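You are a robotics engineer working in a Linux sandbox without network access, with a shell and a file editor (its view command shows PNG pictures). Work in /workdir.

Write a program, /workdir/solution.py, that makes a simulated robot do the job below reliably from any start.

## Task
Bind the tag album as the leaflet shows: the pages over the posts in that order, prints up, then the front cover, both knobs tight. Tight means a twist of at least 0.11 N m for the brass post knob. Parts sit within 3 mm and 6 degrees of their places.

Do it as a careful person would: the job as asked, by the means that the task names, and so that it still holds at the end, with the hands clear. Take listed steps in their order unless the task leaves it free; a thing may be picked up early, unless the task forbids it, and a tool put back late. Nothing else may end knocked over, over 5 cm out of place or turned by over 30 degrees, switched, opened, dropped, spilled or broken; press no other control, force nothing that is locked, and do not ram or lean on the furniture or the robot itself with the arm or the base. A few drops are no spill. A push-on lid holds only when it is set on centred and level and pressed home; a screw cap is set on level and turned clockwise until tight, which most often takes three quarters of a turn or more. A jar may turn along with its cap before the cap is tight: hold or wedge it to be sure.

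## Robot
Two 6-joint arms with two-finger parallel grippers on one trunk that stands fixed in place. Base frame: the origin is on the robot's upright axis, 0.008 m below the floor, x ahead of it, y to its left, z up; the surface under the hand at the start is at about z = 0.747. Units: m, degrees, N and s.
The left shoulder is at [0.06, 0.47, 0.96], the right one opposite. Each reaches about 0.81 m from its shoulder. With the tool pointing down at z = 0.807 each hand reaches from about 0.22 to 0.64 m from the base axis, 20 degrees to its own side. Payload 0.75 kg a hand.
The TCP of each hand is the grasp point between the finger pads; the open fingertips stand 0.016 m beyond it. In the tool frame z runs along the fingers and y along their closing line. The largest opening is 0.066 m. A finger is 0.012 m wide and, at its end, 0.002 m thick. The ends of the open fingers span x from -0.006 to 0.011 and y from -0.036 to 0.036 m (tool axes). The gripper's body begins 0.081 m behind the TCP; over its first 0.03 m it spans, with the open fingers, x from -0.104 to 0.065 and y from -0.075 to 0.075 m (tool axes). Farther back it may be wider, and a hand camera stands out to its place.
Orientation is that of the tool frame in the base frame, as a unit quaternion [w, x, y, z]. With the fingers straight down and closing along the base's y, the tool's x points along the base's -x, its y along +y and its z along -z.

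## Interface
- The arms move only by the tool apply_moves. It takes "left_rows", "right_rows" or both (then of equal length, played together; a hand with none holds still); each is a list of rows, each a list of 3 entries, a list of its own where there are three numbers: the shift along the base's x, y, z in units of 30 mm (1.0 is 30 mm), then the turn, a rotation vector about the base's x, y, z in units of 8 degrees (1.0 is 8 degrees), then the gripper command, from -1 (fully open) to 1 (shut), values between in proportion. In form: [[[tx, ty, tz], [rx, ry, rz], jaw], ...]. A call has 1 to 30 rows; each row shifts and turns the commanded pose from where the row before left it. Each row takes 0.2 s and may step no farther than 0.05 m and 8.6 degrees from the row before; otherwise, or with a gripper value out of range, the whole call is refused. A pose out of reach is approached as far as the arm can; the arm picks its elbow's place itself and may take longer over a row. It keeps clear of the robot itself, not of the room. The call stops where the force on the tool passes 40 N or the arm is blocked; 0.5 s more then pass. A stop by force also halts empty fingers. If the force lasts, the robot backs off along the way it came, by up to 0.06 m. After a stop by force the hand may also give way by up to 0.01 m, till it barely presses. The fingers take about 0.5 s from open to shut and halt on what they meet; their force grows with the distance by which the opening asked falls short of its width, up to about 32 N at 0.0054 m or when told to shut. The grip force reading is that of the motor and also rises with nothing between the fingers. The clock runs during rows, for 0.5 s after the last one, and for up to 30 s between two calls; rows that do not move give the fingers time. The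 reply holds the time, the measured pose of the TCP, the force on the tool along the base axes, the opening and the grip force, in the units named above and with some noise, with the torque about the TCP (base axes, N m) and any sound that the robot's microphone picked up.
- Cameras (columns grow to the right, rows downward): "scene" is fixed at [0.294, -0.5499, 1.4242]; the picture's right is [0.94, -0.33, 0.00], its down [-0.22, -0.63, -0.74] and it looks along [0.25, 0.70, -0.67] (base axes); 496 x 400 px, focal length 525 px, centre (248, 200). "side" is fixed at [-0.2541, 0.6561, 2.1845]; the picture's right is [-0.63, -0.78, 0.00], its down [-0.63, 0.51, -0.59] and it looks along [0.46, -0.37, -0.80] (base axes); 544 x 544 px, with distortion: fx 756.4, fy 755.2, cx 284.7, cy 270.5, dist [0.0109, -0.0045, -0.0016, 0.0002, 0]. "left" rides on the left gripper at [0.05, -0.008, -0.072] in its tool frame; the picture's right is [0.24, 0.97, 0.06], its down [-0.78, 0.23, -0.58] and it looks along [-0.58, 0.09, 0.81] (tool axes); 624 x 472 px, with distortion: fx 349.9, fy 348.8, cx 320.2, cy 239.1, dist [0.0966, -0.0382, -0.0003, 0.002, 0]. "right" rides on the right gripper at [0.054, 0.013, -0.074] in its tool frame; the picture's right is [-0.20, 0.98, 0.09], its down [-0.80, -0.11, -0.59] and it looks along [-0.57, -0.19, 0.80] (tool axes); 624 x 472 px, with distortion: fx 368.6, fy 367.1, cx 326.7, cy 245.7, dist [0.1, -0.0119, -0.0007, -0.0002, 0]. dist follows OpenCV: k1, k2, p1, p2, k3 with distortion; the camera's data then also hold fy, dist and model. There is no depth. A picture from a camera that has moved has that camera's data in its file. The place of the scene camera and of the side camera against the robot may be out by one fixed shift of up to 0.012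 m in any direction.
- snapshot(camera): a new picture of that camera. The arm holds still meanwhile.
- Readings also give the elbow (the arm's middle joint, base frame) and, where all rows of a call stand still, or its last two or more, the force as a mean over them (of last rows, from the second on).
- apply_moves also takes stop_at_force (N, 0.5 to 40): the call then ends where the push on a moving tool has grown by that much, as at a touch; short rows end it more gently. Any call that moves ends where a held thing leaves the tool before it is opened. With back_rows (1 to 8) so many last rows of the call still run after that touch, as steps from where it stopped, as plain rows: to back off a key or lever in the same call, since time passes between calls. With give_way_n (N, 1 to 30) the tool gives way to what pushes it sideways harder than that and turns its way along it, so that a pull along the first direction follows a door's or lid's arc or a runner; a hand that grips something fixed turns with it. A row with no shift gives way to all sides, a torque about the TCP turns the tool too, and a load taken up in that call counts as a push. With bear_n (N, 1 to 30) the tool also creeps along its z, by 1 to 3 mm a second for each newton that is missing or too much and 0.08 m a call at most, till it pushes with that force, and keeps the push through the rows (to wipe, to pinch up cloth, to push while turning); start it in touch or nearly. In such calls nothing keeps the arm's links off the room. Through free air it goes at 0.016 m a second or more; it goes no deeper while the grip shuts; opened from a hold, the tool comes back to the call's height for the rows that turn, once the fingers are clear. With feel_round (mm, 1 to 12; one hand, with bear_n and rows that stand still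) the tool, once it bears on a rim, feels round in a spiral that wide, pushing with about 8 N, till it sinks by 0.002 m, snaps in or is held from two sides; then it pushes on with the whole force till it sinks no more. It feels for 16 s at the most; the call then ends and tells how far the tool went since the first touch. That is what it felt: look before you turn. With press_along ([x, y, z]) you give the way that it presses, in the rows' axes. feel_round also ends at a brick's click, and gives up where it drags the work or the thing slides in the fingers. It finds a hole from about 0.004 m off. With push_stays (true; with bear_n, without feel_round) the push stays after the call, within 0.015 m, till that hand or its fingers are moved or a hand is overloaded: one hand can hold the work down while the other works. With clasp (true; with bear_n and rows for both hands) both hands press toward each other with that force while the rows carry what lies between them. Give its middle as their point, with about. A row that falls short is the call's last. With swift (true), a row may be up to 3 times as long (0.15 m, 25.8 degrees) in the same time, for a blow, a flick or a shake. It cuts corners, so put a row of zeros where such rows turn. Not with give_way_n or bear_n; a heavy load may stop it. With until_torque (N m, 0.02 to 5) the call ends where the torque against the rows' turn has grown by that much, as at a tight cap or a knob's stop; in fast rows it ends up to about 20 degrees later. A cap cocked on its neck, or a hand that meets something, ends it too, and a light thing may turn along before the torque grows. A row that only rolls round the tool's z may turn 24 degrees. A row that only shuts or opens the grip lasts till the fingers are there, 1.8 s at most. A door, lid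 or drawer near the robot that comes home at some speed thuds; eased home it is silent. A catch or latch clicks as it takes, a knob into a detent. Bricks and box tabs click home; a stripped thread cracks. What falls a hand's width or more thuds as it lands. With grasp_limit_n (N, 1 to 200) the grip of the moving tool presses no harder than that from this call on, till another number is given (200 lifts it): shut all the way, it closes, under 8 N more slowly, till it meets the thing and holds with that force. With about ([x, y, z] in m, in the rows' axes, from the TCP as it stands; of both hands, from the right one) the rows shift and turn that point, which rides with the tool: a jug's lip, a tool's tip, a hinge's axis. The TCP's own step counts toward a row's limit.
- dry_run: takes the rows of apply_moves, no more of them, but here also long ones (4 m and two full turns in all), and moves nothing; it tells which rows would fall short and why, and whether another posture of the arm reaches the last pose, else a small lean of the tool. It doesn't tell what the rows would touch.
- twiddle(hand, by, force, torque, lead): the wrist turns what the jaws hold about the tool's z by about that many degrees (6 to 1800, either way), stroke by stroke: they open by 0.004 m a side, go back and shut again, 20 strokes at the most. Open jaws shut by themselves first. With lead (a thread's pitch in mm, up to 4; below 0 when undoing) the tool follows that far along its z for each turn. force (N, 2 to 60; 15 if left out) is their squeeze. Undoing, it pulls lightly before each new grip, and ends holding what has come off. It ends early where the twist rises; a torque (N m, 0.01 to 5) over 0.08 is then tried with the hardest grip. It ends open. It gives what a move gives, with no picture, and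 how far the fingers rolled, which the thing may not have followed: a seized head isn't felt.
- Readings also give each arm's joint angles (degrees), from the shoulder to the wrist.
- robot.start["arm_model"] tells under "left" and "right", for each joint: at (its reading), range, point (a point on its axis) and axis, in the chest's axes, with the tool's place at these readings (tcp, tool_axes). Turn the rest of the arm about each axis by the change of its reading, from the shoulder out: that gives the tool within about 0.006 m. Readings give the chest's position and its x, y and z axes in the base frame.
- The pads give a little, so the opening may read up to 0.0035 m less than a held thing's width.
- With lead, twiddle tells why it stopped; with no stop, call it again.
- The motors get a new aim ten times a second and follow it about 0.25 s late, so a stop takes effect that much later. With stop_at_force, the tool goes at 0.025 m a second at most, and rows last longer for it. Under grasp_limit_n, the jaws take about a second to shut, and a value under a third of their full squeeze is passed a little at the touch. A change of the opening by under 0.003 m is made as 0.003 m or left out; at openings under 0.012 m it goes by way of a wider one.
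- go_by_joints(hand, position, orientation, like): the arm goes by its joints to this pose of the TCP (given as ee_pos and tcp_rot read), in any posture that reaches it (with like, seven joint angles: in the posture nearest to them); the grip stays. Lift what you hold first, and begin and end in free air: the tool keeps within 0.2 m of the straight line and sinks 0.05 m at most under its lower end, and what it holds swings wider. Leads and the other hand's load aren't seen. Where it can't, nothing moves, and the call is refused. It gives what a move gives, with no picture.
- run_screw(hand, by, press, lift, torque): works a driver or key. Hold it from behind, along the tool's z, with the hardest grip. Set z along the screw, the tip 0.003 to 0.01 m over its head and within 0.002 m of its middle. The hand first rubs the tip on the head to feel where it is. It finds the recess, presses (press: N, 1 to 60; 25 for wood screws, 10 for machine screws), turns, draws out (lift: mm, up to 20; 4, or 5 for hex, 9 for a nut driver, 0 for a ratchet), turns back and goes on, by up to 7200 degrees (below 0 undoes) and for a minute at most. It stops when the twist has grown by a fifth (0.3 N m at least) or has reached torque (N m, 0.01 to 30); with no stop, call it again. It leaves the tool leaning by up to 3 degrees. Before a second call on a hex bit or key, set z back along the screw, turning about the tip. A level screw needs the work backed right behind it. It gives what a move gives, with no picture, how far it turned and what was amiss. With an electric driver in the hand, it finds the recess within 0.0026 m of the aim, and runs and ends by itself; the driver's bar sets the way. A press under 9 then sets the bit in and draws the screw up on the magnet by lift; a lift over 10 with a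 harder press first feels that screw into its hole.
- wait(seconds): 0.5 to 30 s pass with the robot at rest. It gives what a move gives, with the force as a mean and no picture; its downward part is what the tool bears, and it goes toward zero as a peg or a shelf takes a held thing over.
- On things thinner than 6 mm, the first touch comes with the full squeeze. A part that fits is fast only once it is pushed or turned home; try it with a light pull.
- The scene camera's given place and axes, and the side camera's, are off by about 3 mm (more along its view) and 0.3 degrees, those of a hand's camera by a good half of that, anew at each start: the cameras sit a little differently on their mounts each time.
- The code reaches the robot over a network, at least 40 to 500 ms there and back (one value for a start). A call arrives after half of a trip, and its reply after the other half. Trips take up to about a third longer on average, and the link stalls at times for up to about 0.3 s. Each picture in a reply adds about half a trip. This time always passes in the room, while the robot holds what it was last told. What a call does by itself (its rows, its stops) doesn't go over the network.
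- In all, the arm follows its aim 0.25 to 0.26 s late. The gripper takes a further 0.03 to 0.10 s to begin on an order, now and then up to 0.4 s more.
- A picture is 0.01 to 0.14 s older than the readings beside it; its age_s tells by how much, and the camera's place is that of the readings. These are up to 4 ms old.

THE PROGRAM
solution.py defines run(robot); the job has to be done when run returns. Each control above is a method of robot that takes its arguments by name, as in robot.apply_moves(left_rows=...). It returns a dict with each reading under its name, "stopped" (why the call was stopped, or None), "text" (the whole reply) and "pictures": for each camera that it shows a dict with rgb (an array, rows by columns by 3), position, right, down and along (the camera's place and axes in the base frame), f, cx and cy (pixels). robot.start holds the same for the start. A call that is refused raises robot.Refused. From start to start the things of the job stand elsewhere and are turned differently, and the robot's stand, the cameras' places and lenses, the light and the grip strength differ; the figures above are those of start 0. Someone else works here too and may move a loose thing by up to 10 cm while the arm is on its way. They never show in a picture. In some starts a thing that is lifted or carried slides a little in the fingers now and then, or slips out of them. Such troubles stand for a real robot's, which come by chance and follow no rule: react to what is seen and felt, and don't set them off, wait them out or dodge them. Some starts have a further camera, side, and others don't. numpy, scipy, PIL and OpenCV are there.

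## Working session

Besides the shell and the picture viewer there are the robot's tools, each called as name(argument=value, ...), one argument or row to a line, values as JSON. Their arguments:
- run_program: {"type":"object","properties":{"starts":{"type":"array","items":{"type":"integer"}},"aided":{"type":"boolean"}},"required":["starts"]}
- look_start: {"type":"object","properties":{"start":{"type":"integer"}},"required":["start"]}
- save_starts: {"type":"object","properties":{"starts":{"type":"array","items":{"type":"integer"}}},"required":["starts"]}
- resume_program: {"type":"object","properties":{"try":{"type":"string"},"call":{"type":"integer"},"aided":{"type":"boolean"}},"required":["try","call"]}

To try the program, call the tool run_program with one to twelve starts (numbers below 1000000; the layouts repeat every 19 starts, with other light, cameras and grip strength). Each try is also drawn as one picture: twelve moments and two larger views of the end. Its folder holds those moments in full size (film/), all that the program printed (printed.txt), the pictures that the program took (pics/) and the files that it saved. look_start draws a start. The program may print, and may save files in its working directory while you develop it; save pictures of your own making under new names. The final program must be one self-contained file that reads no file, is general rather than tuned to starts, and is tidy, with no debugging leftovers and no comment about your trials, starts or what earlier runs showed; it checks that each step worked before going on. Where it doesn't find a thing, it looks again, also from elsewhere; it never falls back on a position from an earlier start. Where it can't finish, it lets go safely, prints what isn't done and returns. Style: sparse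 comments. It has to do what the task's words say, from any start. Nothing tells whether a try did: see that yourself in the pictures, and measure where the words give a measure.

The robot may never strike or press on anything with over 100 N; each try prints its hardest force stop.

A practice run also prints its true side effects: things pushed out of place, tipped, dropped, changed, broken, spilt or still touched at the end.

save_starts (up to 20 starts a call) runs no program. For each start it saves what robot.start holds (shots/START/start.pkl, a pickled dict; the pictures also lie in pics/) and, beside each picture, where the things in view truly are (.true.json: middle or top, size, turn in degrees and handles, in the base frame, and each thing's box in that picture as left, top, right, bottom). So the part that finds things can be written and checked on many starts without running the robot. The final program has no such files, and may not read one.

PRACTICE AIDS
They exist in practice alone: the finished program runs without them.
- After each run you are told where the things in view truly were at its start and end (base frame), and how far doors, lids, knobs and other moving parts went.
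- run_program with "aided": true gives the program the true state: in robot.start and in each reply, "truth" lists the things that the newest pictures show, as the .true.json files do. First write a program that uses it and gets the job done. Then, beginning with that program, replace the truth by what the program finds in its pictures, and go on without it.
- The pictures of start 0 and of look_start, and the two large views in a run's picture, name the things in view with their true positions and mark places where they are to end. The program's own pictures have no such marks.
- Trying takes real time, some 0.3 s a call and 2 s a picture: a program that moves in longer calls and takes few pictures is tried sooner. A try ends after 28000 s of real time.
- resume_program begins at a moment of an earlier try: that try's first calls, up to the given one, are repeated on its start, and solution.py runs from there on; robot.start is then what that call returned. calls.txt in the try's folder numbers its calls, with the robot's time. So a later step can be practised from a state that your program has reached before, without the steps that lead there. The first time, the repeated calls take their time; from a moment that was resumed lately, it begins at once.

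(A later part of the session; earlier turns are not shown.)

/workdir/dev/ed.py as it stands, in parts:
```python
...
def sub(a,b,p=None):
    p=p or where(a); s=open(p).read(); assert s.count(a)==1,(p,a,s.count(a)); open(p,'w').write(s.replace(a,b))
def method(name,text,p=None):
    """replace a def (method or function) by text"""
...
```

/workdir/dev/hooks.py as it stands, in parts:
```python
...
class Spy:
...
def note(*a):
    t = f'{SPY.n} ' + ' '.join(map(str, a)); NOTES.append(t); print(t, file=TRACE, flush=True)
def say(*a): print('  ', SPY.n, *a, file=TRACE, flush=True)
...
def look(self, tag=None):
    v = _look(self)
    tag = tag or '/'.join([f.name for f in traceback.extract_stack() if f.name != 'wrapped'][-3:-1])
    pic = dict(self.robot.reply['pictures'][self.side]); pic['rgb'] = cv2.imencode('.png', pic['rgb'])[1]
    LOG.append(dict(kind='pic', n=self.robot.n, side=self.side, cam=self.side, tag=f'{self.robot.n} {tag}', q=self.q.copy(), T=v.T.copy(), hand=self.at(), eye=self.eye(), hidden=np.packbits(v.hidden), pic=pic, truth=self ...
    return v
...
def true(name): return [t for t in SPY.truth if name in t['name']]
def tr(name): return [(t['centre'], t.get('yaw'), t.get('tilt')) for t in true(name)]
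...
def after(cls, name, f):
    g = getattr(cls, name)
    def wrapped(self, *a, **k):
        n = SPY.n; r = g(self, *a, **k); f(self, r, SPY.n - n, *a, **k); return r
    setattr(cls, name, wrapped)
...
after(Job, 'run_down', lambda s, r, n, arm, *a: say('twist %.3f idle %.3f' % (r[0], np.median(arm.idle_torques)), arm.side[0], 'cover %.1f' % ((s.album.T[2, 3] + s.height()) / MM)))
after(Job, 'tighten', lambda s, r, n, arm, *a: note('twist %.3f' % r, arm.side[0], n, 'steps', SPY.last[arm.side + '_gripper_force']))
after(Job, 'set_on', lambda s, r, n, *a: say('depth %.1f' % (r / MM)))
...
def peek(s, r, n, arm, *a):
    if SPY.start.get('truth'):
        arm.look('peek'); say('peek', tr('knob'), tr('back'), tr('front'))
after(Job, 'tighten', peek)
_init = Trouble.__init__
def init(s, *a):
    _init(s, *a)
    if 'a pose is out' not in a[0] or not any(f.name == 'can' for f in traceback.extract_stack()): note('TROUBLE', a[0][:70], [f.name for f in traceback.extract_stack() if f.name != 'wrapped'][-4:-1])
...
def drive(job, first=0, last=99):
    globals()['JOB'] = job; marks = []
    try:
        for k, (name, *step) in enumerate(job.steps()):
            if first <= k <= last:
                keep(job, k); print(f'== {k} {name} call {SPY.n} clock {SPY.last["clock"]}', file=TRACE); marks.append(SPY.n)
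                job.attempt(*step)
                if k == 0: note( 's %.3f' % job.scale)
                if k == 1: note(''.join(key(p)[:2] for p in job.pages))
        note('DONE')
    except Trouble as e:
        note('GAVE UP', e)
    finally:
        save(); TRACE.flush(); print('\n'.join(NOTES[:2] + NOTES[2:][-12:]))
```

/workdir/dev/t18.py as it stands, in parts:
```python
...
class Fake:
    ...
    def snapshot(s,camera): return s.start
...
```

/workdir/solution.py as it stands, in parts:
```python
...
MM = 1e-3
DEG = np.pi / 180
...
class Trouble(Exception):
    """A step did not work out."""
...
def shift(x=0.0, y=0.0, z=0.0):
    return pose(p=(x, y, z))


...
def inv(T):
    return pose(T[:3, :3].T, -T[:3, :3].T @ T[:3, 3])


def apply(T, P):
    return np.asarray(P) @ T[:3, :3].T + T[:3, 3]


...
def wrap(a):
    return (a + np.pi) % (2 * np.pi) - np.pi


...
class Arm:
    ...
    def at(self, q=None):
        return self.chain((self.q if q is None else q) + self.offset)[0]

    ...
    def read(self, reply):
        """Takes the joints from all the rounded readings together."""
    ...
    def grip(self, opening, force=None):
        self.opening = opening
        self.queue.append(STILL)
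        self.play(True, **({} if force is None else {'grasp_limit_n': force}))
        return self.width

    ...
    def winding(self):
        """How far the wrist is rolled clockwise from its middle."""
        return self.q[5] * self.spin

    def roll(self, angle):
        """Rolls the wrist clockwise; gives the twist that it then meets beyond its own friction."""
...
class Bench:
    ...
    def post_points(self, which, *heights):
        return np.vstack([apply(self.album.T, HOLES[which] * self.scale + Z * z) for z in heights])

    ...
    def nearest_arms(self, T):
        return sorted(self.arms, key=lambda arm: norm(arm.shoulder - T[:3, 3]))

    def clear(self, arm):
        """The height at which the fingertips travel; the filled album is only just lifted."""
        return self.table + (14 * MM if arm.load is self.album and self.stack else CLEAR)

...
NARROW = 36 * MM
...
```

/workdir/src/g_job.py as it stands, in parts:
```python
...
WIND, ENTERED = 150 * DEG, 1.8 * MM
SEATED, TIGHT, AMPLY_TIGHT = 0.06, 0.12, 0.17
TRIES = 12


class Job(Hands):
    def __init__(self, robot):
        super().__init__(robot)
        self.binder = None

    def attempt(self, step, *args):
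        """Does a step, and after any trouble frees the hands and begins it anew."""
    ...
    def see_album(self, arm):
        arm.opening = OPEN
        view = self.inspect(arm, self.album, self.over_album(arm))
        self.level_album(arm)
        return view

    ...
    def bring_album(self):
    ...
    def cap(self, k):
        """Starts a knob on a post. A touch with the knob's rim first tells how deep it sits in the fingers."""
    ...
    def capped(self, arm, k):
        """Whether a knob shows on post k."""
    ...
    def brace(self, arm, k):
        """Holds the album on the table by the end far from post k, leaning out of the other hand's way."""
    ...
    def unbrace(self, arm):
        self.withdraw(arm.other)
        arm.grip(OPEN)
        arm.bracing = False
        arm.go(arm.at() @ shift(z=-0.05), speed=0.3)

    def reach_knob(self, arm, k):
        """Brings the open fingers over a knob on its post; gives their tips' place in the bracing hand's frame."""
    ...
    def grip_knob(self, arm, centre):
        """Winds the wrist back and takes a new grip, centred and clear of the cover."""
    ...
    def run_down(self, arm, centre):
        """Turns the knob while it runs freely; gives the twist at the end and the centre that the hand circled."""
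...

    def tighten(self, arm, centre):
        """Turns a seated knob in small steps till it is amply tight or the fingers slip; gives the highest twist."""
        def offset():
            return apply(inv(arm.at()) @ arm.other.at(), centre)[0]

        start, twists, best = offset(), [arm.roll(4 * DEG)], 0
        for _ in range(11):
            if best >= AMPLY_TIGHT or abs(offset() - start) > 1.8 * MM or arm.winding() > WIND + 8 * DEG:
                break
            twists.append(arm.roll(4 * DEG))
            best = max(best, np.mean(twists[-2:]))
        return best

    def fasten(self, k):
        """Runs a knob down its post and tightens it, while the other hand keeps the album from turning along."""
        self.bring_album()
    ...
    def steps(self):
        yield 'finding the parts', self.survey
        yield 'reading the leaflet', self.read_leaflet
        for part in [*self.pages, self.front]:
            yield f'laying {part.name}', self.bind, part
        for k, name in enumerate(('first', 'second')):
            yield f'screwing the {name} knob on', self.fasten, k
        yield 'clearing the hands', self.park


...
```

```bash
cd /workdir && ls runs/*/ramp.npy; cat dev/probe_tight.py; python3 - <<'E'
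import numpy as np,glob
np.set_printoptions(precision=3,suppress=True,linewidth=200)
for f in sorted(glob.glob('runs/*/ramp.npy')):
    a=np.load(f); print(f,a.shape)
    print(' '.join('%d:%.0f:%.0f'%(r[0],r[8]-r[12],100*r[2]) for r in a))
E
ls runs/054_start30119 | head -20
```

```text
runs/052_start30112/ramp.npy
import numpy as np
from scipy.spatial.transform import Rotation
def run(robot):
    r = robot.start
    def z(r): return Rotation.from_quat(np.roll(r['left_tcp_rot'], -1)).as_matrix()[:, 2]
    def tq(r): return -z(r) @ r['left_ft_torque']
    def show(tag, r):
        T = [tq(r)] + [tq(robot.wait(seconds=0.5)) for _ in range(7)]
        t = robot.snapshot(camera='left').get('truth') or []
        k = [x.get('yaw') for x in t if 'knob' in x['name'] and x['centre'][0] < 0.35]
        b = [x.get('yaw') for x in t if 'back' in x['name']]
        print(tag, 'q6', r['left_joint angles'][-1], 'first %.2f mean %.3f' % (T[0], np.mean(T)), 'knob', k, 'album', b)
    show('as left', r)
    for a in [4] * 6 + [-4] * 14:
        r = robot.apply_moves(left_rows=[[[0, 0, 0], (z(r) * a / 8).tolist(), 1]])
        show(a, r)
runs/052_start30112/ramp.npy (54, 23)
2:-78:6 5:-80:7 7:-83:5 10:-85:7 12:-88:4 15:-90:8 17:-93:8 20:-95:7 22:-98:7 25:-100:9 27:-103:9 30:-105:14 32:-107:17 35:-110:17 37:-112:12 40:-115:19 42:-117:20 45:-119:23 47:-120:22 50:-122:24 52:-122:23 55:-123:21 57:-123:25 60:-123:18 62:-123:13 65:-123:11 67:-123:7 70:-123:10 72:-123:8 75:-123:10 77:-123:23 80:-124:28 82:-125:31 85:-126:29 87:-127:26 90:-127:22 92:-127:25 95:-127:9 97:-127:10 100:-127:10 102:-127:17 105:-128:16 107:-128:18 110:-129:18 112:-128:-6 115:-128:11 117:-128:-2 120:-128:-0 122:-128:4 125:-128:12 127:-128:8 130:-128:10 132:-128:15 135:-128:10
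calls.txt
film
film.png
log.pkl
pics
printed.txt
solution.py
state_1568.pkl
trace.txt
```

```bash
cd /workdir && sed -n 560,570p runs/049_start30119/calls.txt | cut -c1-150; sed -n 794,801p runs/049_start30119/calls.txt | cut -c1-150; cat > dev/probe_back.py <<'E'
import numpy as np
from scipy.spatial.transform import Rotation
S, O = 'right', 'left'
def run(robot):
    r = robot.start; out = ''
    def z(r): return Rotation.from_quat(np.roll(r[S + '_tcp_rot'], -1)).as_matrix()[:, 2]
    def tq(r): return -z(r) @ r[S + '_ft_torque']
    for seq in [3] * 8, [-3] * 22, [3] * 40, [-3] * 40, [3] * 50:
        out = ''
        for a in seq:
            r = robot.apply_moves(**{S + '_rows': [[[0, 0, 0], (z(r) * a / 8).tolist(), 1]]})
            t = robot.snapshot(camera=S).get('truth') or []
            g = lambda n, s: next((x['yaw'] for x in t if n in x['name'] and x['centre'][0] < 0.35 and s(x)), np.nan)
            out += '%.0f:%.0f ' % (g('knob', lambda x: x['centre'][1] < 0) - g('back', lambda x: 1), 100 * tq(r))
            if r['stopped'] or 'sound' in r['text']: out += r['text'][-100:]
            if r[S + '_grip_width'] < 0.012: break
        print(out)
    print([(x['name'][:8], x['foot_top_z']) for x in t])
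E
cp dev/probe_back.py solution.py
```

```text
560 799.7 s apply_moves
561 801.5 s apply_moves
562 802.9 s apply_moves
563 804.3 s apply_moves
564 805.4 s apply_moves
565 806.2 s apply_moves
566 807.0 s apply_moves
567 807.8 s apply_moves
568 808.1 s snapshot
569 809.0 s apply_moves
570 810.1 s apply_moves
794 1090.5 s apply_moves
795 1091.3 s apply_moves
796 1092.1 s apply_moves
797 1093.0 s apply_moves
798 1093.8 s apply_moves
799 1093.9 s snapshot
800 1094.8 s apply_moves
801 1095.8 s apply_moves
```

resume_program(
  try="049_start30119",
  call=798,
  aided=true,
)

```text
start 30119: the simulator could not run this start; take another
```

```bash
cd /workdir && ls -dt runs/* | head -3; ls $(ls -dt runs/* | head -1); df -h /workdir /tmp | cat; free -m
```

```text
runs/055_start30119
runs/054_start30119
runs/053_start30112
pics
printed.txt
solution.py
Filesystem      Size  Used Avail Use% Mounted on
/dev/vda        252G   11G   71G  14% /
/dev/vda        252G   11G   71G  14% /
               total        used        free      shared  buff/cache   available
Mem:            3984         292        3723          13         185        3692
Swap:              0           0           0
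```

```bash
cd /workdir && cat runs/055_start30119/printed.txt | cut -c1-600; ls runs/055_start30119/pics | wc -l
```

```text
-92:20 -93:23 -93:22 -93:16 -93:14 -94:16 -94:13 -94:12 
-93:-24 -90:-21 -87:-19 -84:-17 -81:-16 -78:-16 -75:-14 -72:-11 -69:-10 -66:-6 -63:-7 -60:-5 -57:-5 -53:2 -50:-5 -48:-5 -44:-2 -41:-5 -38:-4 -35:-4 -32:2 -29:-2 
110
```

```bash
cd /workdir && cp final_v1.py solution.py && cp -r src src_ctx10 && grep -n "BOTH" src/*.py | head -4 && python3 - <<'E'
exec(open('/workdir/dev/ed.py').read())
method('fasten', '''
    def screw(self, arm, k, twist):
        """Turns a knob till it is tight, with the album held by the other hand; tells whether it was so at once."""
        self.brace(arm.other, k)
        centre = self.reach_knob(arm, k)
        twists, turned = [0], 0
        for _ in range(24):
            self.grip_knob(arm, centre)
            if twist < SEATED:
                twist, centre = self.run_down(arm, centre)
            turned += WIND + arm.winding()
            if twist >= SEATED:
                twist, play = self.tighten(arm, centre) if arm.winding() < WIND - 20 * DEG else (SEATED, 0)
                turned += play * (max(twists) < TIGHT)
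            arm.roll(-1 * DEG)
            arm.grip(NARROW)
            if twist >= AMPLY_TIGHT or min(twist, max(twists[-3:])) >= TIGHT:
                self.unbrace(arm.other)
                return turned < 22 * DEG
            twists.append(twist)
        raise Trouble('a knob does not get tight')

    def knob_arm(self, k):
        self.bring_album()
        return self.nearest_arms(shift(*self.post_points([k], 0)[0]))[0]

    def fasten(self, k):
        """Puts a knob on post k, unless one is there, and screws it down."""
        arm, twist = self.knob_arm(k), SEATED
        if not self.capped(arm.other, k):
            self.cap(k)
            twist = 0
            if not self.capped(arm.other, k):
                raise Trouble('the knob has not stayed on its post')
        self.screw(arm, k, twist)

    def retighten(self, k):
        arm = self.knob_arm(k)
        self.see_album(arm.other)
        self.firm_in_a_row = self.firm_in_a_row + 1 if self.screw(arm, k, SEATED) else 0
''')
method('tighten', '''
    def tighten(self, arm, centre):
        """Turns a seated knob till it is amply tight or the fingers slip; gives the highest twist and the play."""
        def offset():
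            return apply(inv(arm.at()) @ arm.other.at(), centre)[0]

        start, twists, best, play = offset(), [arm.roll(4 * DEG)], 0, 0
        for _ in range(11):
            if best >= AMPLY_TIGHT or abs(offset() - start) > 1.8 * MM or arm.winding() > WIND + 8 * DEG:
                break
            twists.append(arm.roll(4 * DEG))
            best = max(best, np.mean(twists[-2:]))
            play += 4 * DEG * (best < TIGHT)
        return best, play
''')
sub("        self.binder = None\n\n    def attempt", "        self.binder, self.firm_in_a_row = None, 0\n\n    def attempt")
sub('''        for k, name in enumerate(('first', 'second')):
            yield f'screwing the {name} knob on', self.fasten, k
''','''        knobs = list(enumerate(('the first knob', 'the second knob')))
        for k, name in knobs:
            yield f'screwing {name} on', self.fasten, k
        # The stack settles under the knobs, so they are tightened by turns till neither gives any more.
        for k, name in knobs * 6:
            if self.firm_in_a_row < FIRM_CHECKS:
                yield f'retightening {name}', self.retighten, k
''')
sub("TRIES = 12\n","TRIES, FIRM_CHECKS = 12, 4\n")
E
python3 - <<'E'
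p='/workdir/dev/hooks.py'; s=open(p).read()
s=s.replace("after(Job, 'tighten', lambda s, r, n, arm, *a: note('twist %.3f' % r, arm.side[0], n, 'steps', SPY.last[arm.side + '_gripper_force']))",
"after(Job, 'tighten', lambda s, r, n, arm, *a: say('twist %.3f' % r[0], arm.side[0], n, 'steps', SPY.last[arm.side + '_gripper_force']))\nSTROKES = []\ndef visited(s, r, n, arm, k, *a):\n    note('visit', k, 'FIRM' if r else 'gave', *STROKES); STROKES.clear()\nafter(Job, 'screw', visited)")
s=s.replace("""        arm.look('peek'); say('peek', tr('knob'), tr('back'), tr('front'))
""","""        arm.look('peek'); say('peek', tr('knob'), tr('back'), tr('front'))
        g = lambda n, f: next((x['yaw'] for x in true(n) if x['centre'][0] < 0.35 and f(x)), np.nan)
        a = np.rad2deg(wrap((g('knob', lambda x: (x['centre'][1] - s.album.T[1, 3]) * arm.sign > 0) - g('back', lambda x: 1)) * DEG))
        STROKES.append('%.0f/T%.0f/p%.0f' % (a, 100 * r[0], r[1] / DEG))
""")
s=s.replace("NOTES[2:][-12:]","NOTES[2:][-18:]")
open(p,'w').write(s)
E
cat > dev/full_all.py <<'E'
TRIES = 6; FIRM_CHECKS = 99
def run(robot):
    drive(Job(Spy(robot)))
E
dev/build.sh dev/full_all.py; sed -n '/def tighten/,/def withdraw/p' src/g_job.py
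```

```text
src/e_bench.py:7:BOTH = [0, 1]
src/e_bench.py:36:    def posts(self, which=BOTH):
src/e_bench.py:257:        tips = self.post_points(BOTH, POST_H * self.scale)
src/g_job.py:146:            point, z = self.offer(arm, seat, BOTH)
1973 solution.py
    def tighten(self, arm, centre):
        """Turns a seated knob till it is amply tight or the fingers slip; gives the highest twist and the play."""
        def offset():
            return apply(inv(arm.at()) @ arm.other.at(), centre)[0]

        start, twists, best, play = offset(), [arm.roll(4 * DEG)], 0, 0
        for _ in range(11):
            if best >= AMPLY_TIGHT or abs(offset() - start) > 1.8 * MM or arm.winding() > WIND + 8 * DEG:
                break
            twists.append(arm.roll(4 * DEG))
            best = max(best, np.mean(twists[-2:]))
            play += 4 * DEG * (best < TIGHT)
        return best, play

    def screw(self, arm, k, twist):
        """Turns a knob till it is tight, with the album held by the other hand; tells whether it was so at once."""
        self.brace(arm.other, k)
        centre = self.reach_knob(arm, k)
        twists, turned = [0], 0
        for _ in range(24):
            self.grip_knob(arm, centre)
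            if twist < SEATED:
                twist, centre = self.run_down(arm, centre)
            turned += WIND + arm.winding()
            if twist >= SEATED:
                twist, play = self.tighten(arm, centre) if arm.winding() < WIND - 20 * DEG else (SEATED, 0)
                turned += play * (max(twists) < TIGHT)
            arm.roll(-1 * DEG)
            arm.grip(NARROW)
            if twist >= AMPLY_TIGHT or min(twist, max(twists[-3:])) >= TIGHT:
                self.unbrace(arm.other)
                return turned < 22 * DEG
            twists.append(twist)
        raise Trouble('a knob does not get tight')

    def knob_arm(self, k):
        self.bring_album()
        return self.nearest_arms(shift(*self.post_points([k], 0)[0]))[0]

    def fasten(self, k):
        """Puts a knob on post k, unless one is there, and screws it down."""
        arm, twist = self.knob_arm(k), SEATED
        if not self.capped(arm.other, k):
            self.cap(k)
            twist = 0
            if not self.capped(arm.other, k):
                raise Trouble('the knob has not stayed on its post')
        self.screw(arm, k, twist)

    def retighten(self, k):
        arm = self.knob_arm(k)
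        self.see_album(arm.other)
        self.firm_in_a_row = self.firm_in_a_row + 1 if self.screw(arm, k, SEATED) else 0

    def withdraw(self, arm):
```

run_program(
  starts=[35001,35002,35003,35004,35005,35006],
  aided=true,
)

```text
start 35001: the program ran to its end; ended at 1854 s after 1157 calls; force stops 0; side effects: none; picture: runs/056_start35001/film.png
truly, at the start (base frame, m): album back cover middle [0.441, 0.069, 0.772], turned -8.0 degrees; blue album page middle [0.472, 0.212, 0.765], turned 109.0 degrees; yellow album page middle [0.613, -0.176, 0.765], turned 102.0 degrees; red album page middle [0.593, -0.076, 0.765], turned -73.0 degrees; green album page middle [0.459, 0.303, 0.765], turned 103.0 degrees; pink album page middle [0.47, -0.204, 0.765], turned -83.0 degrees; purple album page middle [0.447, -0.108, 0.765], turned -97.0 degrees; orange album page middle [0.601, 0.226, 0.765], turned 93.0 degrees; album front cover middle [0.595, 0.32, 0.766], turned 82.0 degrees; brass post knob middle [0.603, -0.279, 0.762], turned -172.0 degrees; brass post knob middle [0.512, -0.256, 0.762], turned -61.0 degrees; cover board middle [0.536, -0.177, 0.755], turned -77.0 degrees; page board middle [0.529, 0.265, 0.755], turned -85.0 degrees
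truly, at the end (base frame, m): album back cover middle [0.276, -0.001, 0.772], turned -1.0 degrees; blue album page middle [0.276, 0.004, 0.754], turned -1.0 degrees; yellow album page middle [0.276, 0.003, 0.759], turned -1.0 degrees; red album page middle [0.276, 0.003, 0.763], turned -1.0 degrees; green album page middle [0.276, 0.004, 0.768], turned 0.0 degrees; pink album page middle [0.275, 0.004, 0.772], turned 0.0 degrees; purple album page middle [0.275, 0.004, 0.777], turned -1.0 degrees; orange album page middle [0.276, 0.003, 0.782], turned -1.0 degrees; album front cover middle [0.276, -0.002, 0.786], turned -1.0 degrees; brass post knob middle [0.256, -0.032, 0.796], turned 6.0 degrees; brass post knob middle [0.257, 0.031, 0.796], turned 120.0 degrees; page board middle [0.529, 0.265, 0.755], turned -85.0 degrees; cover board middle [0.536, -0.177, 0.755], turned -77.0 degrees
33 s 1.023
38 blyeregrpipuor
540 visit 0 gave 128/T20/p0
743 visit 1 gave 16/T21/p0
773 visit 0 FIRM 127/T18/p0
808 visit 1 FIRM 12/T22/p4
840 visit 0 FIRM 125/T19/p4
878 visit 1 FIRM 10/T19/p8
910 visit 0 FIRM 124/T21/p4
943 visit 1 FIRM 10/T19/p12
976 visit 0 FIRM 123/T23/p4
1009 visit 1 FIRM 8/T19/p12
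1047 visit 0 FIRM 122/T19/p8
1077 visit 1 FIRM 8/T17/p0
1118 visit 0 FIRM 121/T22/p8
1155 visit 1 FIRM 7/T20/p12
1157 DONE

start 35002: the program ran to its end; ended at 452 s after 290 calls; force stops 0; side effects: none; picture: runs/056_start35002/film.png
truly, at the start (base frame, m): album back cover middle [0.515, -0.041, 0.764], turned 46.0 degrees; blue album page middle [0.625, 0.159, 0.758], turned 74.0 degrees; yellow album page middle [0.612, -0.149, 0.757], turned 94.0 degrees; red album page middle [0.617, 0.269, 0.758], turned 111.0 degrees; green album page middle [0.616, -0.25, 0.757], turned 123.0 degrees; pink album page middle [0.496, 0.153, 0.758], turned 75.0 degrees; purple album page middle [0.486, -0.252, 0.757], turned -82.0 degrees; orange album page middle [0.48, -0.156, 0.757], turned -91.0 degrees; album front cover middle [0.493, 0.251, 0.758], turned -56.0 degrees; brass post knob middle [0.587, -0.326, 0.754], turned 51.0 degrees; brass post knob middle [0.509, -0.349, 0.754], turned -73.0 degrees; page board middle [0.552, 0.207, 0.748], turned -85.0 degrees; cover board middle [0.55, -0.239, 0.747], turned -87.0 degrees
truly, at the end (base frame, m): album back cover middle [0.3, -0.013, 0.764], turned 91.0 degrees; blue album page middle [0.297, -0.014, 0.747], turned 91.0 degrees; yellow album page middle [0.296, -0.013, 0.751], turned 91.0 degrees; red album page middle [0.296, -0.014, 0.756], turned 91.0 degrees; green album page middle [0.297, -0.012, 0.76], turned 91.0 degrees; pink album page middle [0.297, -0.013, 0.764], turned 91.0 degrees; purple album page middle [0.298, -0.012, 0.782], turned 90.0 degrees; orange album page middle [0.48, -0.156, 0.757], turned -91.0 degrees; album front cover middle [0.493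, 0.251, 0.758], turned -56.0 degrees; brass post knob middle [0.587, -0.326, 0.754], turned 51.0 degrees; brass post knob middle [0.509, -0.349, 0.754], turned -73.0 degrees; page board middle [0.552, 0.207, 0.748], turned -85.0 degrees; cover board middle [0.55, -0.239, 0.747], turned -87.0 degrees
32 s 0.975
36 blyeregrpipuor
260 TROUBLE the right arm was stopped: stopped in row 5 (right hand): the held thi ['aim', 'follow', 'play']
272 TROUBLE the purple page sticks on the posts ['drive', 'attempt', 'bind']
279 TROUBLE the purple page sticks on the posts ['drive', 'attempt', 'bind']
286 TROUBLE the purple page sticks on the posts ['drive', 'attempt', 'bind']
288 TROUBLE the purple page is not on the posts ['drive', 'attempt', 'bind']
290 TROUBLE the purple page has moved ['carry', 'take', 'seize']
290 GAVE UP the purple page has moved

start 35003: the program ran to its end; ended at 2675 s after 1596 calls; force stops 0; side effects: none; picture: runs/056_start35003/film.png
truly, at the start (base frame, m): album back cover middle [0.522, 0.002, 0.773], turned -117.0 degrees; blue album page middle [0.463, -0.147, 0.766], turned 118.0 degrees; yellow album page middle [0.681, 0.25, 0.764], turned -99.0 degrees; red album page middle [0.596, -0.143, 0.766], turned 101.0 degrees; green album page middle [0.591, -0.24, 0.766], turned 99.0 degrees; pink album page middle [0.664, 0.152, 0.764], turned -84.0 degrees; purple album page middle [0.54, 0.259, 0.764], turned -99.0 degrees; orange album page middle [0.52, 0.163, 0.764], turned 106.0 degrees; album front cover middle [0.45, -0.243, 0.767], turned -95.0 degrees; brass post knob middle [0.558, -0.33, 0.763], turned 30.0 degrees; brass post knob middle [0.492, -0.303, 0.763], turned 113.0 degrees; cover board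 middle [0.522, -0.229, 0.756], turned -91.0 degrees; page board middle [0.597, 0.205, 0.754], turned -96.0 degrees
truly, at the end (base frame, m): album back cover middle [0.269, -0.003, 0.773], turned -11.0 degrees; blue album page middle [0.27, 0.001, 0.755], turned -10.0 degrees; yellow album page middle [0.27, 0.001, 0.759], turned -10.0 degrees; red album page middle [0.27, 0.002, 0.764], turned -10.0 degrees; green album page middle [0.27, 0.0, 0.769], turned -11.0 degrees; pink album page middle [0.269, 0.0, 0.774], turned -11.0 degrees; purple album page middle [0.27, 0.001, 0.778], turned -11.0 degrees; orange album page middle [0.269, 0.001, 0.783], turned -11.0 degrees; album front cover middle [0.267, -0.004, 0.788], turned -12.0 degrees; brass post knob middle [0.256, 0.033, 0.798], turned 67.0 degrees; brass post knob middle [0.243, -0.031, 0.798], turned -47.0 degrees; cover board middle [0.522, -0.229, 0.756], turned -91.0 degrees; page board middle [0.597, 0.205, 0.754], turned -96.0 degrees; yellow t-shirt middle [0.294, -0.679, 0.775], its own corners (two of the hem, then the upper outer ends) [[0.354, -0.705, 0.749], [0.336, -0.615, 0.749], [0.309, -0.584, 0.748], [0.328, -0.766, 0.748]], the middle of its top edge [0.197, -0.647, 0.749], 20% lying open
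33 s 1.051
38 blyeregrpipuor
218 TROUBLE the pink page has moved ['fetch', 'take', 'seize']
564 visit 0 gave -84/T19/p0
817 visit 1 gave 87/T4/p44 51/T4/p44 -11/T19/p0
870 visit 0 FIRM -103/T15/p8 -107/T17/p0
905 visit 1 FIRM -17/T18/p0
959 visit 0 FIRM -107/T16/p0 -108/T14/p0
1009 visit 1 FIRM -16/T13/p4 -16/T18/p4
1067 visit 0 FIRM -111/T16/p0 -112/T15/p4
1103 visit 1 FIRM -17/T20/p8
1162 visit 0 FIRM -112/T16/p8 -112/T12/p24 -113/T18/p8
1217 visit 1 FIRM -18/T17/p16 -19/T17/p16
1231 TROUBLE the fingers do not get down beside the back cover ['screw', 'brace', 'seize']
1321 visit 0 gave -153/T10/p44 172/T12/p24 128/T16/p16
1404 TROUBLE the fingers do not get round a knob ['retighten', 'screw', 'grip_knob']
1466 visit 1 gave -33/T18/p24
1529 visit 0 FIRM 93/T17/p12 77/T18/p12
1594 visit 1 FIRM -36/T17/p4
1596 DONE

start 35004: the program ran to its end; ended at 1781 s after 1341 calls; force stops 0; side effects: the hand isn't clear of tj back; picture: runs/056_start35004/film.png
truly, at the start (base frame, m): album back cover middle [0.492, -0.025, 0.769], turned -92.0 degrees; blue album page middle [0.607, 0.174, 0.763], turned -105.0 degrees; yellow album page middle [0.459, 0.262, 0.763], turned -68.0 degrees; red album page middle [0.477, -0.226, 0.763], turned -114.0 degrees; green album page middle [0.481, -0.114, 0.763], turned 100.0 degrees; pink album page middle [0.473, 0.151, 0.763], turned -98.0 degrees; purple album page middle [0.615, -0.115, 0.763], turned 101.0 degrees; orange album page middle [0.615, -0.222, 0.763], turned 59.0 degrees; album front cover middle [0.591, 0.281, 0.763], turned -65.0 degrees; brass post knob middle [0.602, -0.315, 0.76], turned -149.0 degrees; brass post knob middle [0.492, -0.313, 0.76], turned -162.0 degrees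; page board middle [0.532, 0.215, 0.752], turned -81.0 degrees; cover board middle [0.544, -0.205, 0.753], turned -90.0 degrees; leaflet middle [0.805, 0.145, 0.877], turned -84.0 degrees
truly, at the end (base frame, m): album back cover middle [0.268, -0.002, 0.769], turned -5.0 degrees; blue album page middle [0.268, 0.002, 0.751], turned -6.0 degrees; yellow album page middle [0.268, 0.001, 0.756], turned -6.0 degrees; red album page middle [0.268, 0.001, 0.76], turned -5.0 degrees; green album page middle [0.268, 0.001, 0.765], turned -5.0 degrees; pink album page middle [0.268, 0.002, 0.769], turned -5.0 degrees; purple album page middle [0.268, 0.001, 0.774], turned -6.0 degrees; orange album page middle [0.267, 0.002, 0.778], turned -6.0 degrees; album front cover middle [0.267, -0.001, 0.783], turned -5.0 degrees; brass post knob middle [0.252, 0.031, 0.792], turned -101.0 degrees; brass post knob middle [0.246, -0.031, 0.792], turned -49.0 degrees; page board middle [0.531, 0.216, 0.752], turned -81.0 degrees; cover board middle [0.544, -0.205, 0.753], turned -90.0 degrees
33 s 1.000
44 blyeregrpipuor
348 TROUBLE the fingers do not get down beside a knob ['carry', 'take', 'seize']
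365 TROUBLE the fingers do not get down beside a knob ['carry', 'take', 'seize']
656 visit 0 gave -32/T3/p44 -98/T14/p40 -98/T14/p0
670 TROUBLE a knob has moved ['fetch', 'take', 'seize']
859 visit 1 gave 63/T17/p0
911 visit 0 FIRM -97/T16/p0 -97/T15/p0
968 visit 1 FIRM 53/T15/p4 53/T17/p4
1025 visit 0 FIRM -97/T16/p0 -97/T16/p0
1112 visit 1 gave 36/T12/p28 36/T9/p28 35/T15/p20 35/T13/p20
1164 visit 0 FIRM -96/T16/p0 -96/T17/p0
1255 visit 1 gave 31/T9/p12 28/T11/p12 -18/T8/p44 -45/T8/p36 -44/T18/p8
1265 TROUBLE the fingers do not get down beside the back cover ['screw', 'brace', 'seize']
1280 TROUBLE the fingers do not get down beside the back cover ['screw', 'brace', 'seize']
1294 TROUBLE the fingers do not get down beside the back cover ['screw', 'brace', 'seize']
1310 TROUBLE the fingers do not get down beside the back cover ['screw', 'brace', 'seize']
1325 TROUBLE the fingers do not get down beside the back cover ['screw', 'brace', 'seize']
1341 TROUBLE the fingers do not get down beside the back cover ['screw', 'brace', 'seize']
1341 GAVE UP the fingers do not get down beside the back cover

start 35005: the program ran to its end; ended at 181 s after 126 calls; force stops 0; side effects: none; picture: runs/056_start35005/film.png
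truly, at the start (base frame, m): album back cover middle [0.483, 0.078, 0.758], turned 24.0 degrees; blue album page middle [0.595, 0.252, 0.75], turned -83.0 degrees; yellow album page middle [0.464, 0.24, 0.75], turned -91.0 degrees; red album page middle [0.584, 0.352, 0.75], turned 101.0 degrees; green album page middle [0.444, -0.152, 0.75], turned -69.0 degrees; pink album page middle [0.448, 0.348, 0.75], turned -58.0 degrees; purple album page middle [0.594, -0.169, 0.75], turned 71.0 degrees; orange album page middle [0.465, -0.045, 0.75], turned 68.0 degrees; album front cover middle [0.609, -0.062, 0.75], turned -94.0 degrees; brass post knob middle [0.552, -0.262, 0.747], turned -125.0 degrees; brass post knob middle [0.433, -0.245, 0.747], turned 88.0 degrees; cover board middle [0.521, -0.143, 0.74], turned -97.0 degrees; page board middle [0.517, 0.299, 0.74], turned -85.0 degrees
truly, at the end (base frame, m): album back cover middle [0.392, 0.042, 0.764], turned 64.0 degrees; blue album page middle [0.595, 0.252, 0.75], turned -83.0 degrees; yellow album page middle [0.464, 0.24, 0.75], turned -91.0 degrees; red album page middle [0.584, 0.352, 0.75], turned 101.0 degrees; green album page middle [0.444, -0.152, 0.75], turned -69.0 degrees; pink album page middle [0.448, 0.348, 0.75], turned -58.0 degrees; purple album page middle [0.594, -0.169, 0.75], turned 71.0 degrees; orange album page middle [0.466, -0.043, 0.752], turned 67.0 degrees; album front cover middle [0.609, -0.062, 0.75], turned -94.0 degrees; brass post knob middle [0.552, -0.262, 0.747], turned -125.0 degrees; brass post knob middle [0.433, -0.245, 0.747], turned 88.0 degrees; cover board middle [0.521, -0.143, 0.74], turned -97.0 degrees; page board middle [0.517, 0.299, 0.74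], turned -85.0 degrees; yellow t-shirt middle [0.343, -0.619, 0.76], its own corners (two of the hem, then the upper outer ends) [[0.406, -0.637, 0.734], [0.377, -0.55, 0.734], [0.346, -0.523, 0.733], [0.388, -0.701, 0.733]], the middle of its top edge [0.243, -0.599, 0.734], 20% lying open
33 s 1.029
38 blyeregrpipuor
48 TROUBLE the left arm was stopped: stopped in row 7 (left hand): the held thing ['go', 'follow', 'play']
95 TROUBLE the back cover has moved ['carry', 'take', 'seize']
101 TROUBLE the back cover has moved ['carry', 'take', 'seize']
108 TROUBLE the back cover is not where it was ['take', 'seize', 'inspect']
119 TROUBLE the back cover has moved ['carry', 'take', 'seize']
126 TROUBLE the back cover is not where it was ['take', 'seize', 'inspect']
126 GAVE UP the back cover is not where it was

start 35006: the program ran to its end; ended at 1763 s after 1222 calls; force stops 0; side effects: none; picture: runs/056_start35006/film.png
truly, at the start (base frame, m): album back cover middle [0.526, 0.023, 0.762], turned 21.0 degrees; blue album page middle [0.509, -0.226, 0.756], turned 121.0 degrees; yellow album page middle [0.477, -0.129, 0.756], turned 114.0 degrees; red album page middle [0.648, -0.192, 0.756], turned -85.0 degrees; green album page middle [0.616, 0.304, 0.757], turned 114.0 degrees; pink album page middle [0.628, 0.212, 0.757], turned -81.0 degrees; purple album page middle [0.624, -0.087, 0.756], turned -74.0 degrees; orange album page middle [0.475, 0.283, 0.757], turned -81.0 degrees; album front cover middle [0.487, 0.186, 0.757], turned -93.0 degrees; brass post knob middle [0.62, -0.278, 0.753], turned -54.0 degrees; brass post knob middle [0.52, -0.294, 0.753], turned -142.0 degrees; yellow t-shirt middle [0.42, -0.667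, 0.767], its own corners (two of the hem, then the upper outer ends) [[0.484, -0.682, 0.741], [0.45, -0.596, 0.741], [0.418, -0.571, 0.74], [0.469, -0.747, 0.74]], the middle of its top edge [0.319, -0.652, 0.741], 20% lying open; page board middle [0.548, 0.249, 0.747], turned -80.0 degrees
truly, at the end (base frame, m): album back cover middle [0.284, 0.004, 0.762], turned 1.0 degrees; blue album page middle [0.284, 0.007, 0.746], turned 1.0 degrees; yellow album page middle [0.284, 0.008, 0.75], turned 1.0 degrees; red album page middle [0.284, 0.007, 0.754], turned 1.0 degrees; green album page middle [0.283, 0.007, 0.758], turned 1.0 degrees; pink album page middle [0.283, 0.007, 0.763], turned 1.0 degrees; purple album page middle [0.283, 0.007, 0.767], turned 1.0 degrees; orange album page middle [0.283, 0.007, 0.771], turned 1.0 degrees; album front cover middle [0.283, 0.004, 0.775], turned 0.0 degrees; brass post knob middle [0.267, -0.025, 0.784], turned 26.0 degrees; brass post knob middle [0.266, 0.033, 0.784], turned -47.0 degrees; page board middle [0.548, 0.249, 0.747], turned -80.0 degrees; cover board middle [0.572, -0.192, 0.747], turned -75.0 degrees; yellow t-shirt middle [0.42, -0.667, 0.767], its own corners (two of the hem, then the upper outer ends) [[0.484, -0.682, 0.741], [0.45, -0.596, 0.741], [0.418, -0.571, 0.74], [0.469, -0.747, 0.74]], the middle of its top edge [0.319, -0.652, 0.741], 20% lying open
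32 s 0.933
37 blyeregrpipuor
537 visit 0 gave -31/T21/p0
774 visit 1 gave 43/T19/p0
810 visit 0 FIRM -40/T19/p8
842 visit 1 FIRM 38/T20/p0
879 visit 0 FIRM -40/T18/p12
917 visit 1 FIRM 29/T20/p0
955 visit 0 FIRM -43/T23/p8
990 visit 1 FIRM 29/T18/p12
1026 visit 0 FIRM -47/T22/p0
1064 visit 1 FIRM 27/T17/p16
1103 visit 0 FIRM -47/T22/p0
1133 visit 1 FIRM 25/T17/p0
1166 visit 0 FIRM -48/T23/p0
1220 visit 1 FIRM 25/T15/p0 24/T17/p0
1222 DONE
```

```bash
cd /workdir && cp final_v1.py solution.py && awk '$1>=1250 && $1<=1296' runs/056_start35004/trace.txt | cut -c1-210 | head -60; echo; awk '$1>=1217 && $1<=1250' runs/056_start35003/trace.txt | cut -c1-210 | head -40; cat dev/sheet.py | head -30
```

```text
   1250 roll q6 -135 lag 0.13 T 0.05 [248.81 -28.18 789.56] 0.3 0.016
1255 visit 1 gave 31/T9/p12 28/T11/p12 -18/T8/p44 -45/T8/p36 -44/T18/p8
   1258 spot right the back cover [267.53   2.11 748.2 ] yaw -4.4 tilt 0.0 [([0.268, -0.002, 0.769], -4.0, 0)]
   1260 spot right the back cover [267.49   1.76 748.52] yaw -4.4 tilt 0.0 [([0.268, -0.002, 0.769], -4.0, 0)]
   1262 aim calls 0 [-0.07 -0.65  0.11]
   1263 spot right the back cover [267.67   1.8  748.79] yaw -4.4 tilt 0.0 [([0.268, -0.002, 0.769], -4.0, 0)]
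   1264 swing miss 0.1 z 782.7 True
1265 TROUBLE the fingers do not get down beside the back cover ['screw', 'brace', 'seize']
   1268 spot right the back cover [266.96   2.04 747.96] yaw -5.4 tilt 0.0 [([0.268, -0.002, 0.769], -5.0, 0)]
   1270 spot right the back cover [266.54   1.37 748.4 ] yaw -5.5 tilt 0.0 [([0.268, -0.002, 0.769], -5.0, 0)]
   1276 aim calls 4 [0.2  1.18 0.16]
   1277 spot right the back cover [266.68   1.84 748.66] yaw -5.5 tilt 0.0 [([0.268, -0.002, 0.769], -5.0, 0)]
   1278 swing miss 20.2 z 802.6 True
   1279 swing miss 19.3 z 799.3 True
   1280 swing miss 18.4 z 795.9 True
1280 TROUBLE the fingers do not get down beside the back cover ['screw', 'brace', 'seize']
   1283 spot right the back cover [267.09   2.24 747.84] yaw -5.4 tilt 0.0 [([0.268, -0.002, 0.769], -5.0, 0)]
   1285 spot right the back cover [266.48   1.5  748.57] yaw -5.4 tilt 0.0 [([0.268, -0.002, 0.769], -5.0, 0)]
   1290 aim calls 3 [0.76 0.93 0.  ]
   1291 spot right the back cover [266.92   1.69 748.57] yaw -5.5 tilt 0.0 [([0.268, -0.002, 0.769], -5.0, 0)]
   1292 swing miss 19.7 z 802.1 True
   1293 swing miss 19.4 z 799.3 True
   1294 swing miss 18.9 z 796.3 True
1294 TROUBLE the fingers do not get down beside the back cover ['screw', 'brace', 'seize']

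1217 visit 1 FIRM -18/T17/p16 -19/T17/p16
   1220 spot right the back cover [276.45   2.1  751.14] yaw -10.5 tilt 0.0 [([0.275, -0.002, 0.773], -11.0, 0)]
   1222 spot right the back cover [276.58   1.86 751.74] yaw -10.5 tilt 0.0 [([0.275, -0.002, 0.773], -11.0, 0)]
   1225 aim calls 1 [ 0.86 -0.21 -0.17]
   1226 spot right the back cover [276.75   2.09 751.31] yaw -10.5 tilt 0.0 [([0.275, -0.002, 0.773], -11.0, 0)]
   1227 swing miss -1.1 z 785.8 True
   1229 swing miss 21.7 z 771.0 True
   1230 swing miss 23.2 z 770.0 True
   1231 swing miss 23.7 z 768.0 True
1231 TROUBLE the fingers do not get down beside the back cover ['screw', 'brace', 'seize']
   1234 spot right the back cover [276.69   2.97 751.19] yaw -9.9 tilt 0.0 [([0.275, -0.001, 0.773], -11.0, 0)]
   1236 spot right the back cover [276.79   3.42 751.46] yaw -9.9 tilt 0.0 [([0.275, -0.001, 0.773], -11.0, 0)]
   1239 aim calls 1 [-0.49 -0.42  0.23]
   1240 spot right the back cover [276.69   3.25 751.25] yaw -10.0 tilt 0.0 [([0.275, -0.001, 0.773], -11.0, 0)]
   1241 swing miss 6.8 z 793.6 True
   1242 swing miss 8.0 z 792.3 True
   1243 swing miss 7.9 z 789.8 True
   1245 swing miss 9.1 z 758.4 True
   1246 swing miss 8.1 z 754.8 True
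   1247 swing miss 10.0 z 754.2 True
   1250 spot left the back cover [279.08   2.46 752.71] yaw -7.3 tilt 0.0 [([0.277, 0.0, 0.773], -8.0, 0)]
import pickle,sys,numpy as np,cv2
def sheet(ims,out,cols=3,size=(624,472),labels=None):
    o=[]
    for i,im in enumerate(ims):
        im=cv2.resize(im,size,interpolation=cv2.INTER_AREA if size[0]<im.shape[1] else cv2.INTER_CUBIC).copy()
        if labels: cv2.putText(im,str(labels[i]),(4,16),0,0.5,(0,255,255),1,cv2.LINE_AA)
        o.append(im)
    while len(o)%cols: o.append(o[0]*0)
    cv2.imwrite(out,np.vstack([np.hstack(o[i:i+cols]) for i in range(0,len(o),cols)]))
if __name__=='__main__':
    L=[e for e in pickle.load(open(sys.argv[1]+'/log.pkl','rb')) if e['kind']=='pic']
    idx=eval(sys.argv[2]) if len(sys.argv)>2 else range(len(L))
    w=int(sys.argv[3]) if len(sys.argv)>3 else 624
    sheet([L[i]['pic']['rgb'][:,:,::-1] for i in idx],'v/a.png',cols=min(len(idx),1900//w),size=(w,w*472//624),labels=[f"{i} {L[i]['tag']}" for i in idx])
```

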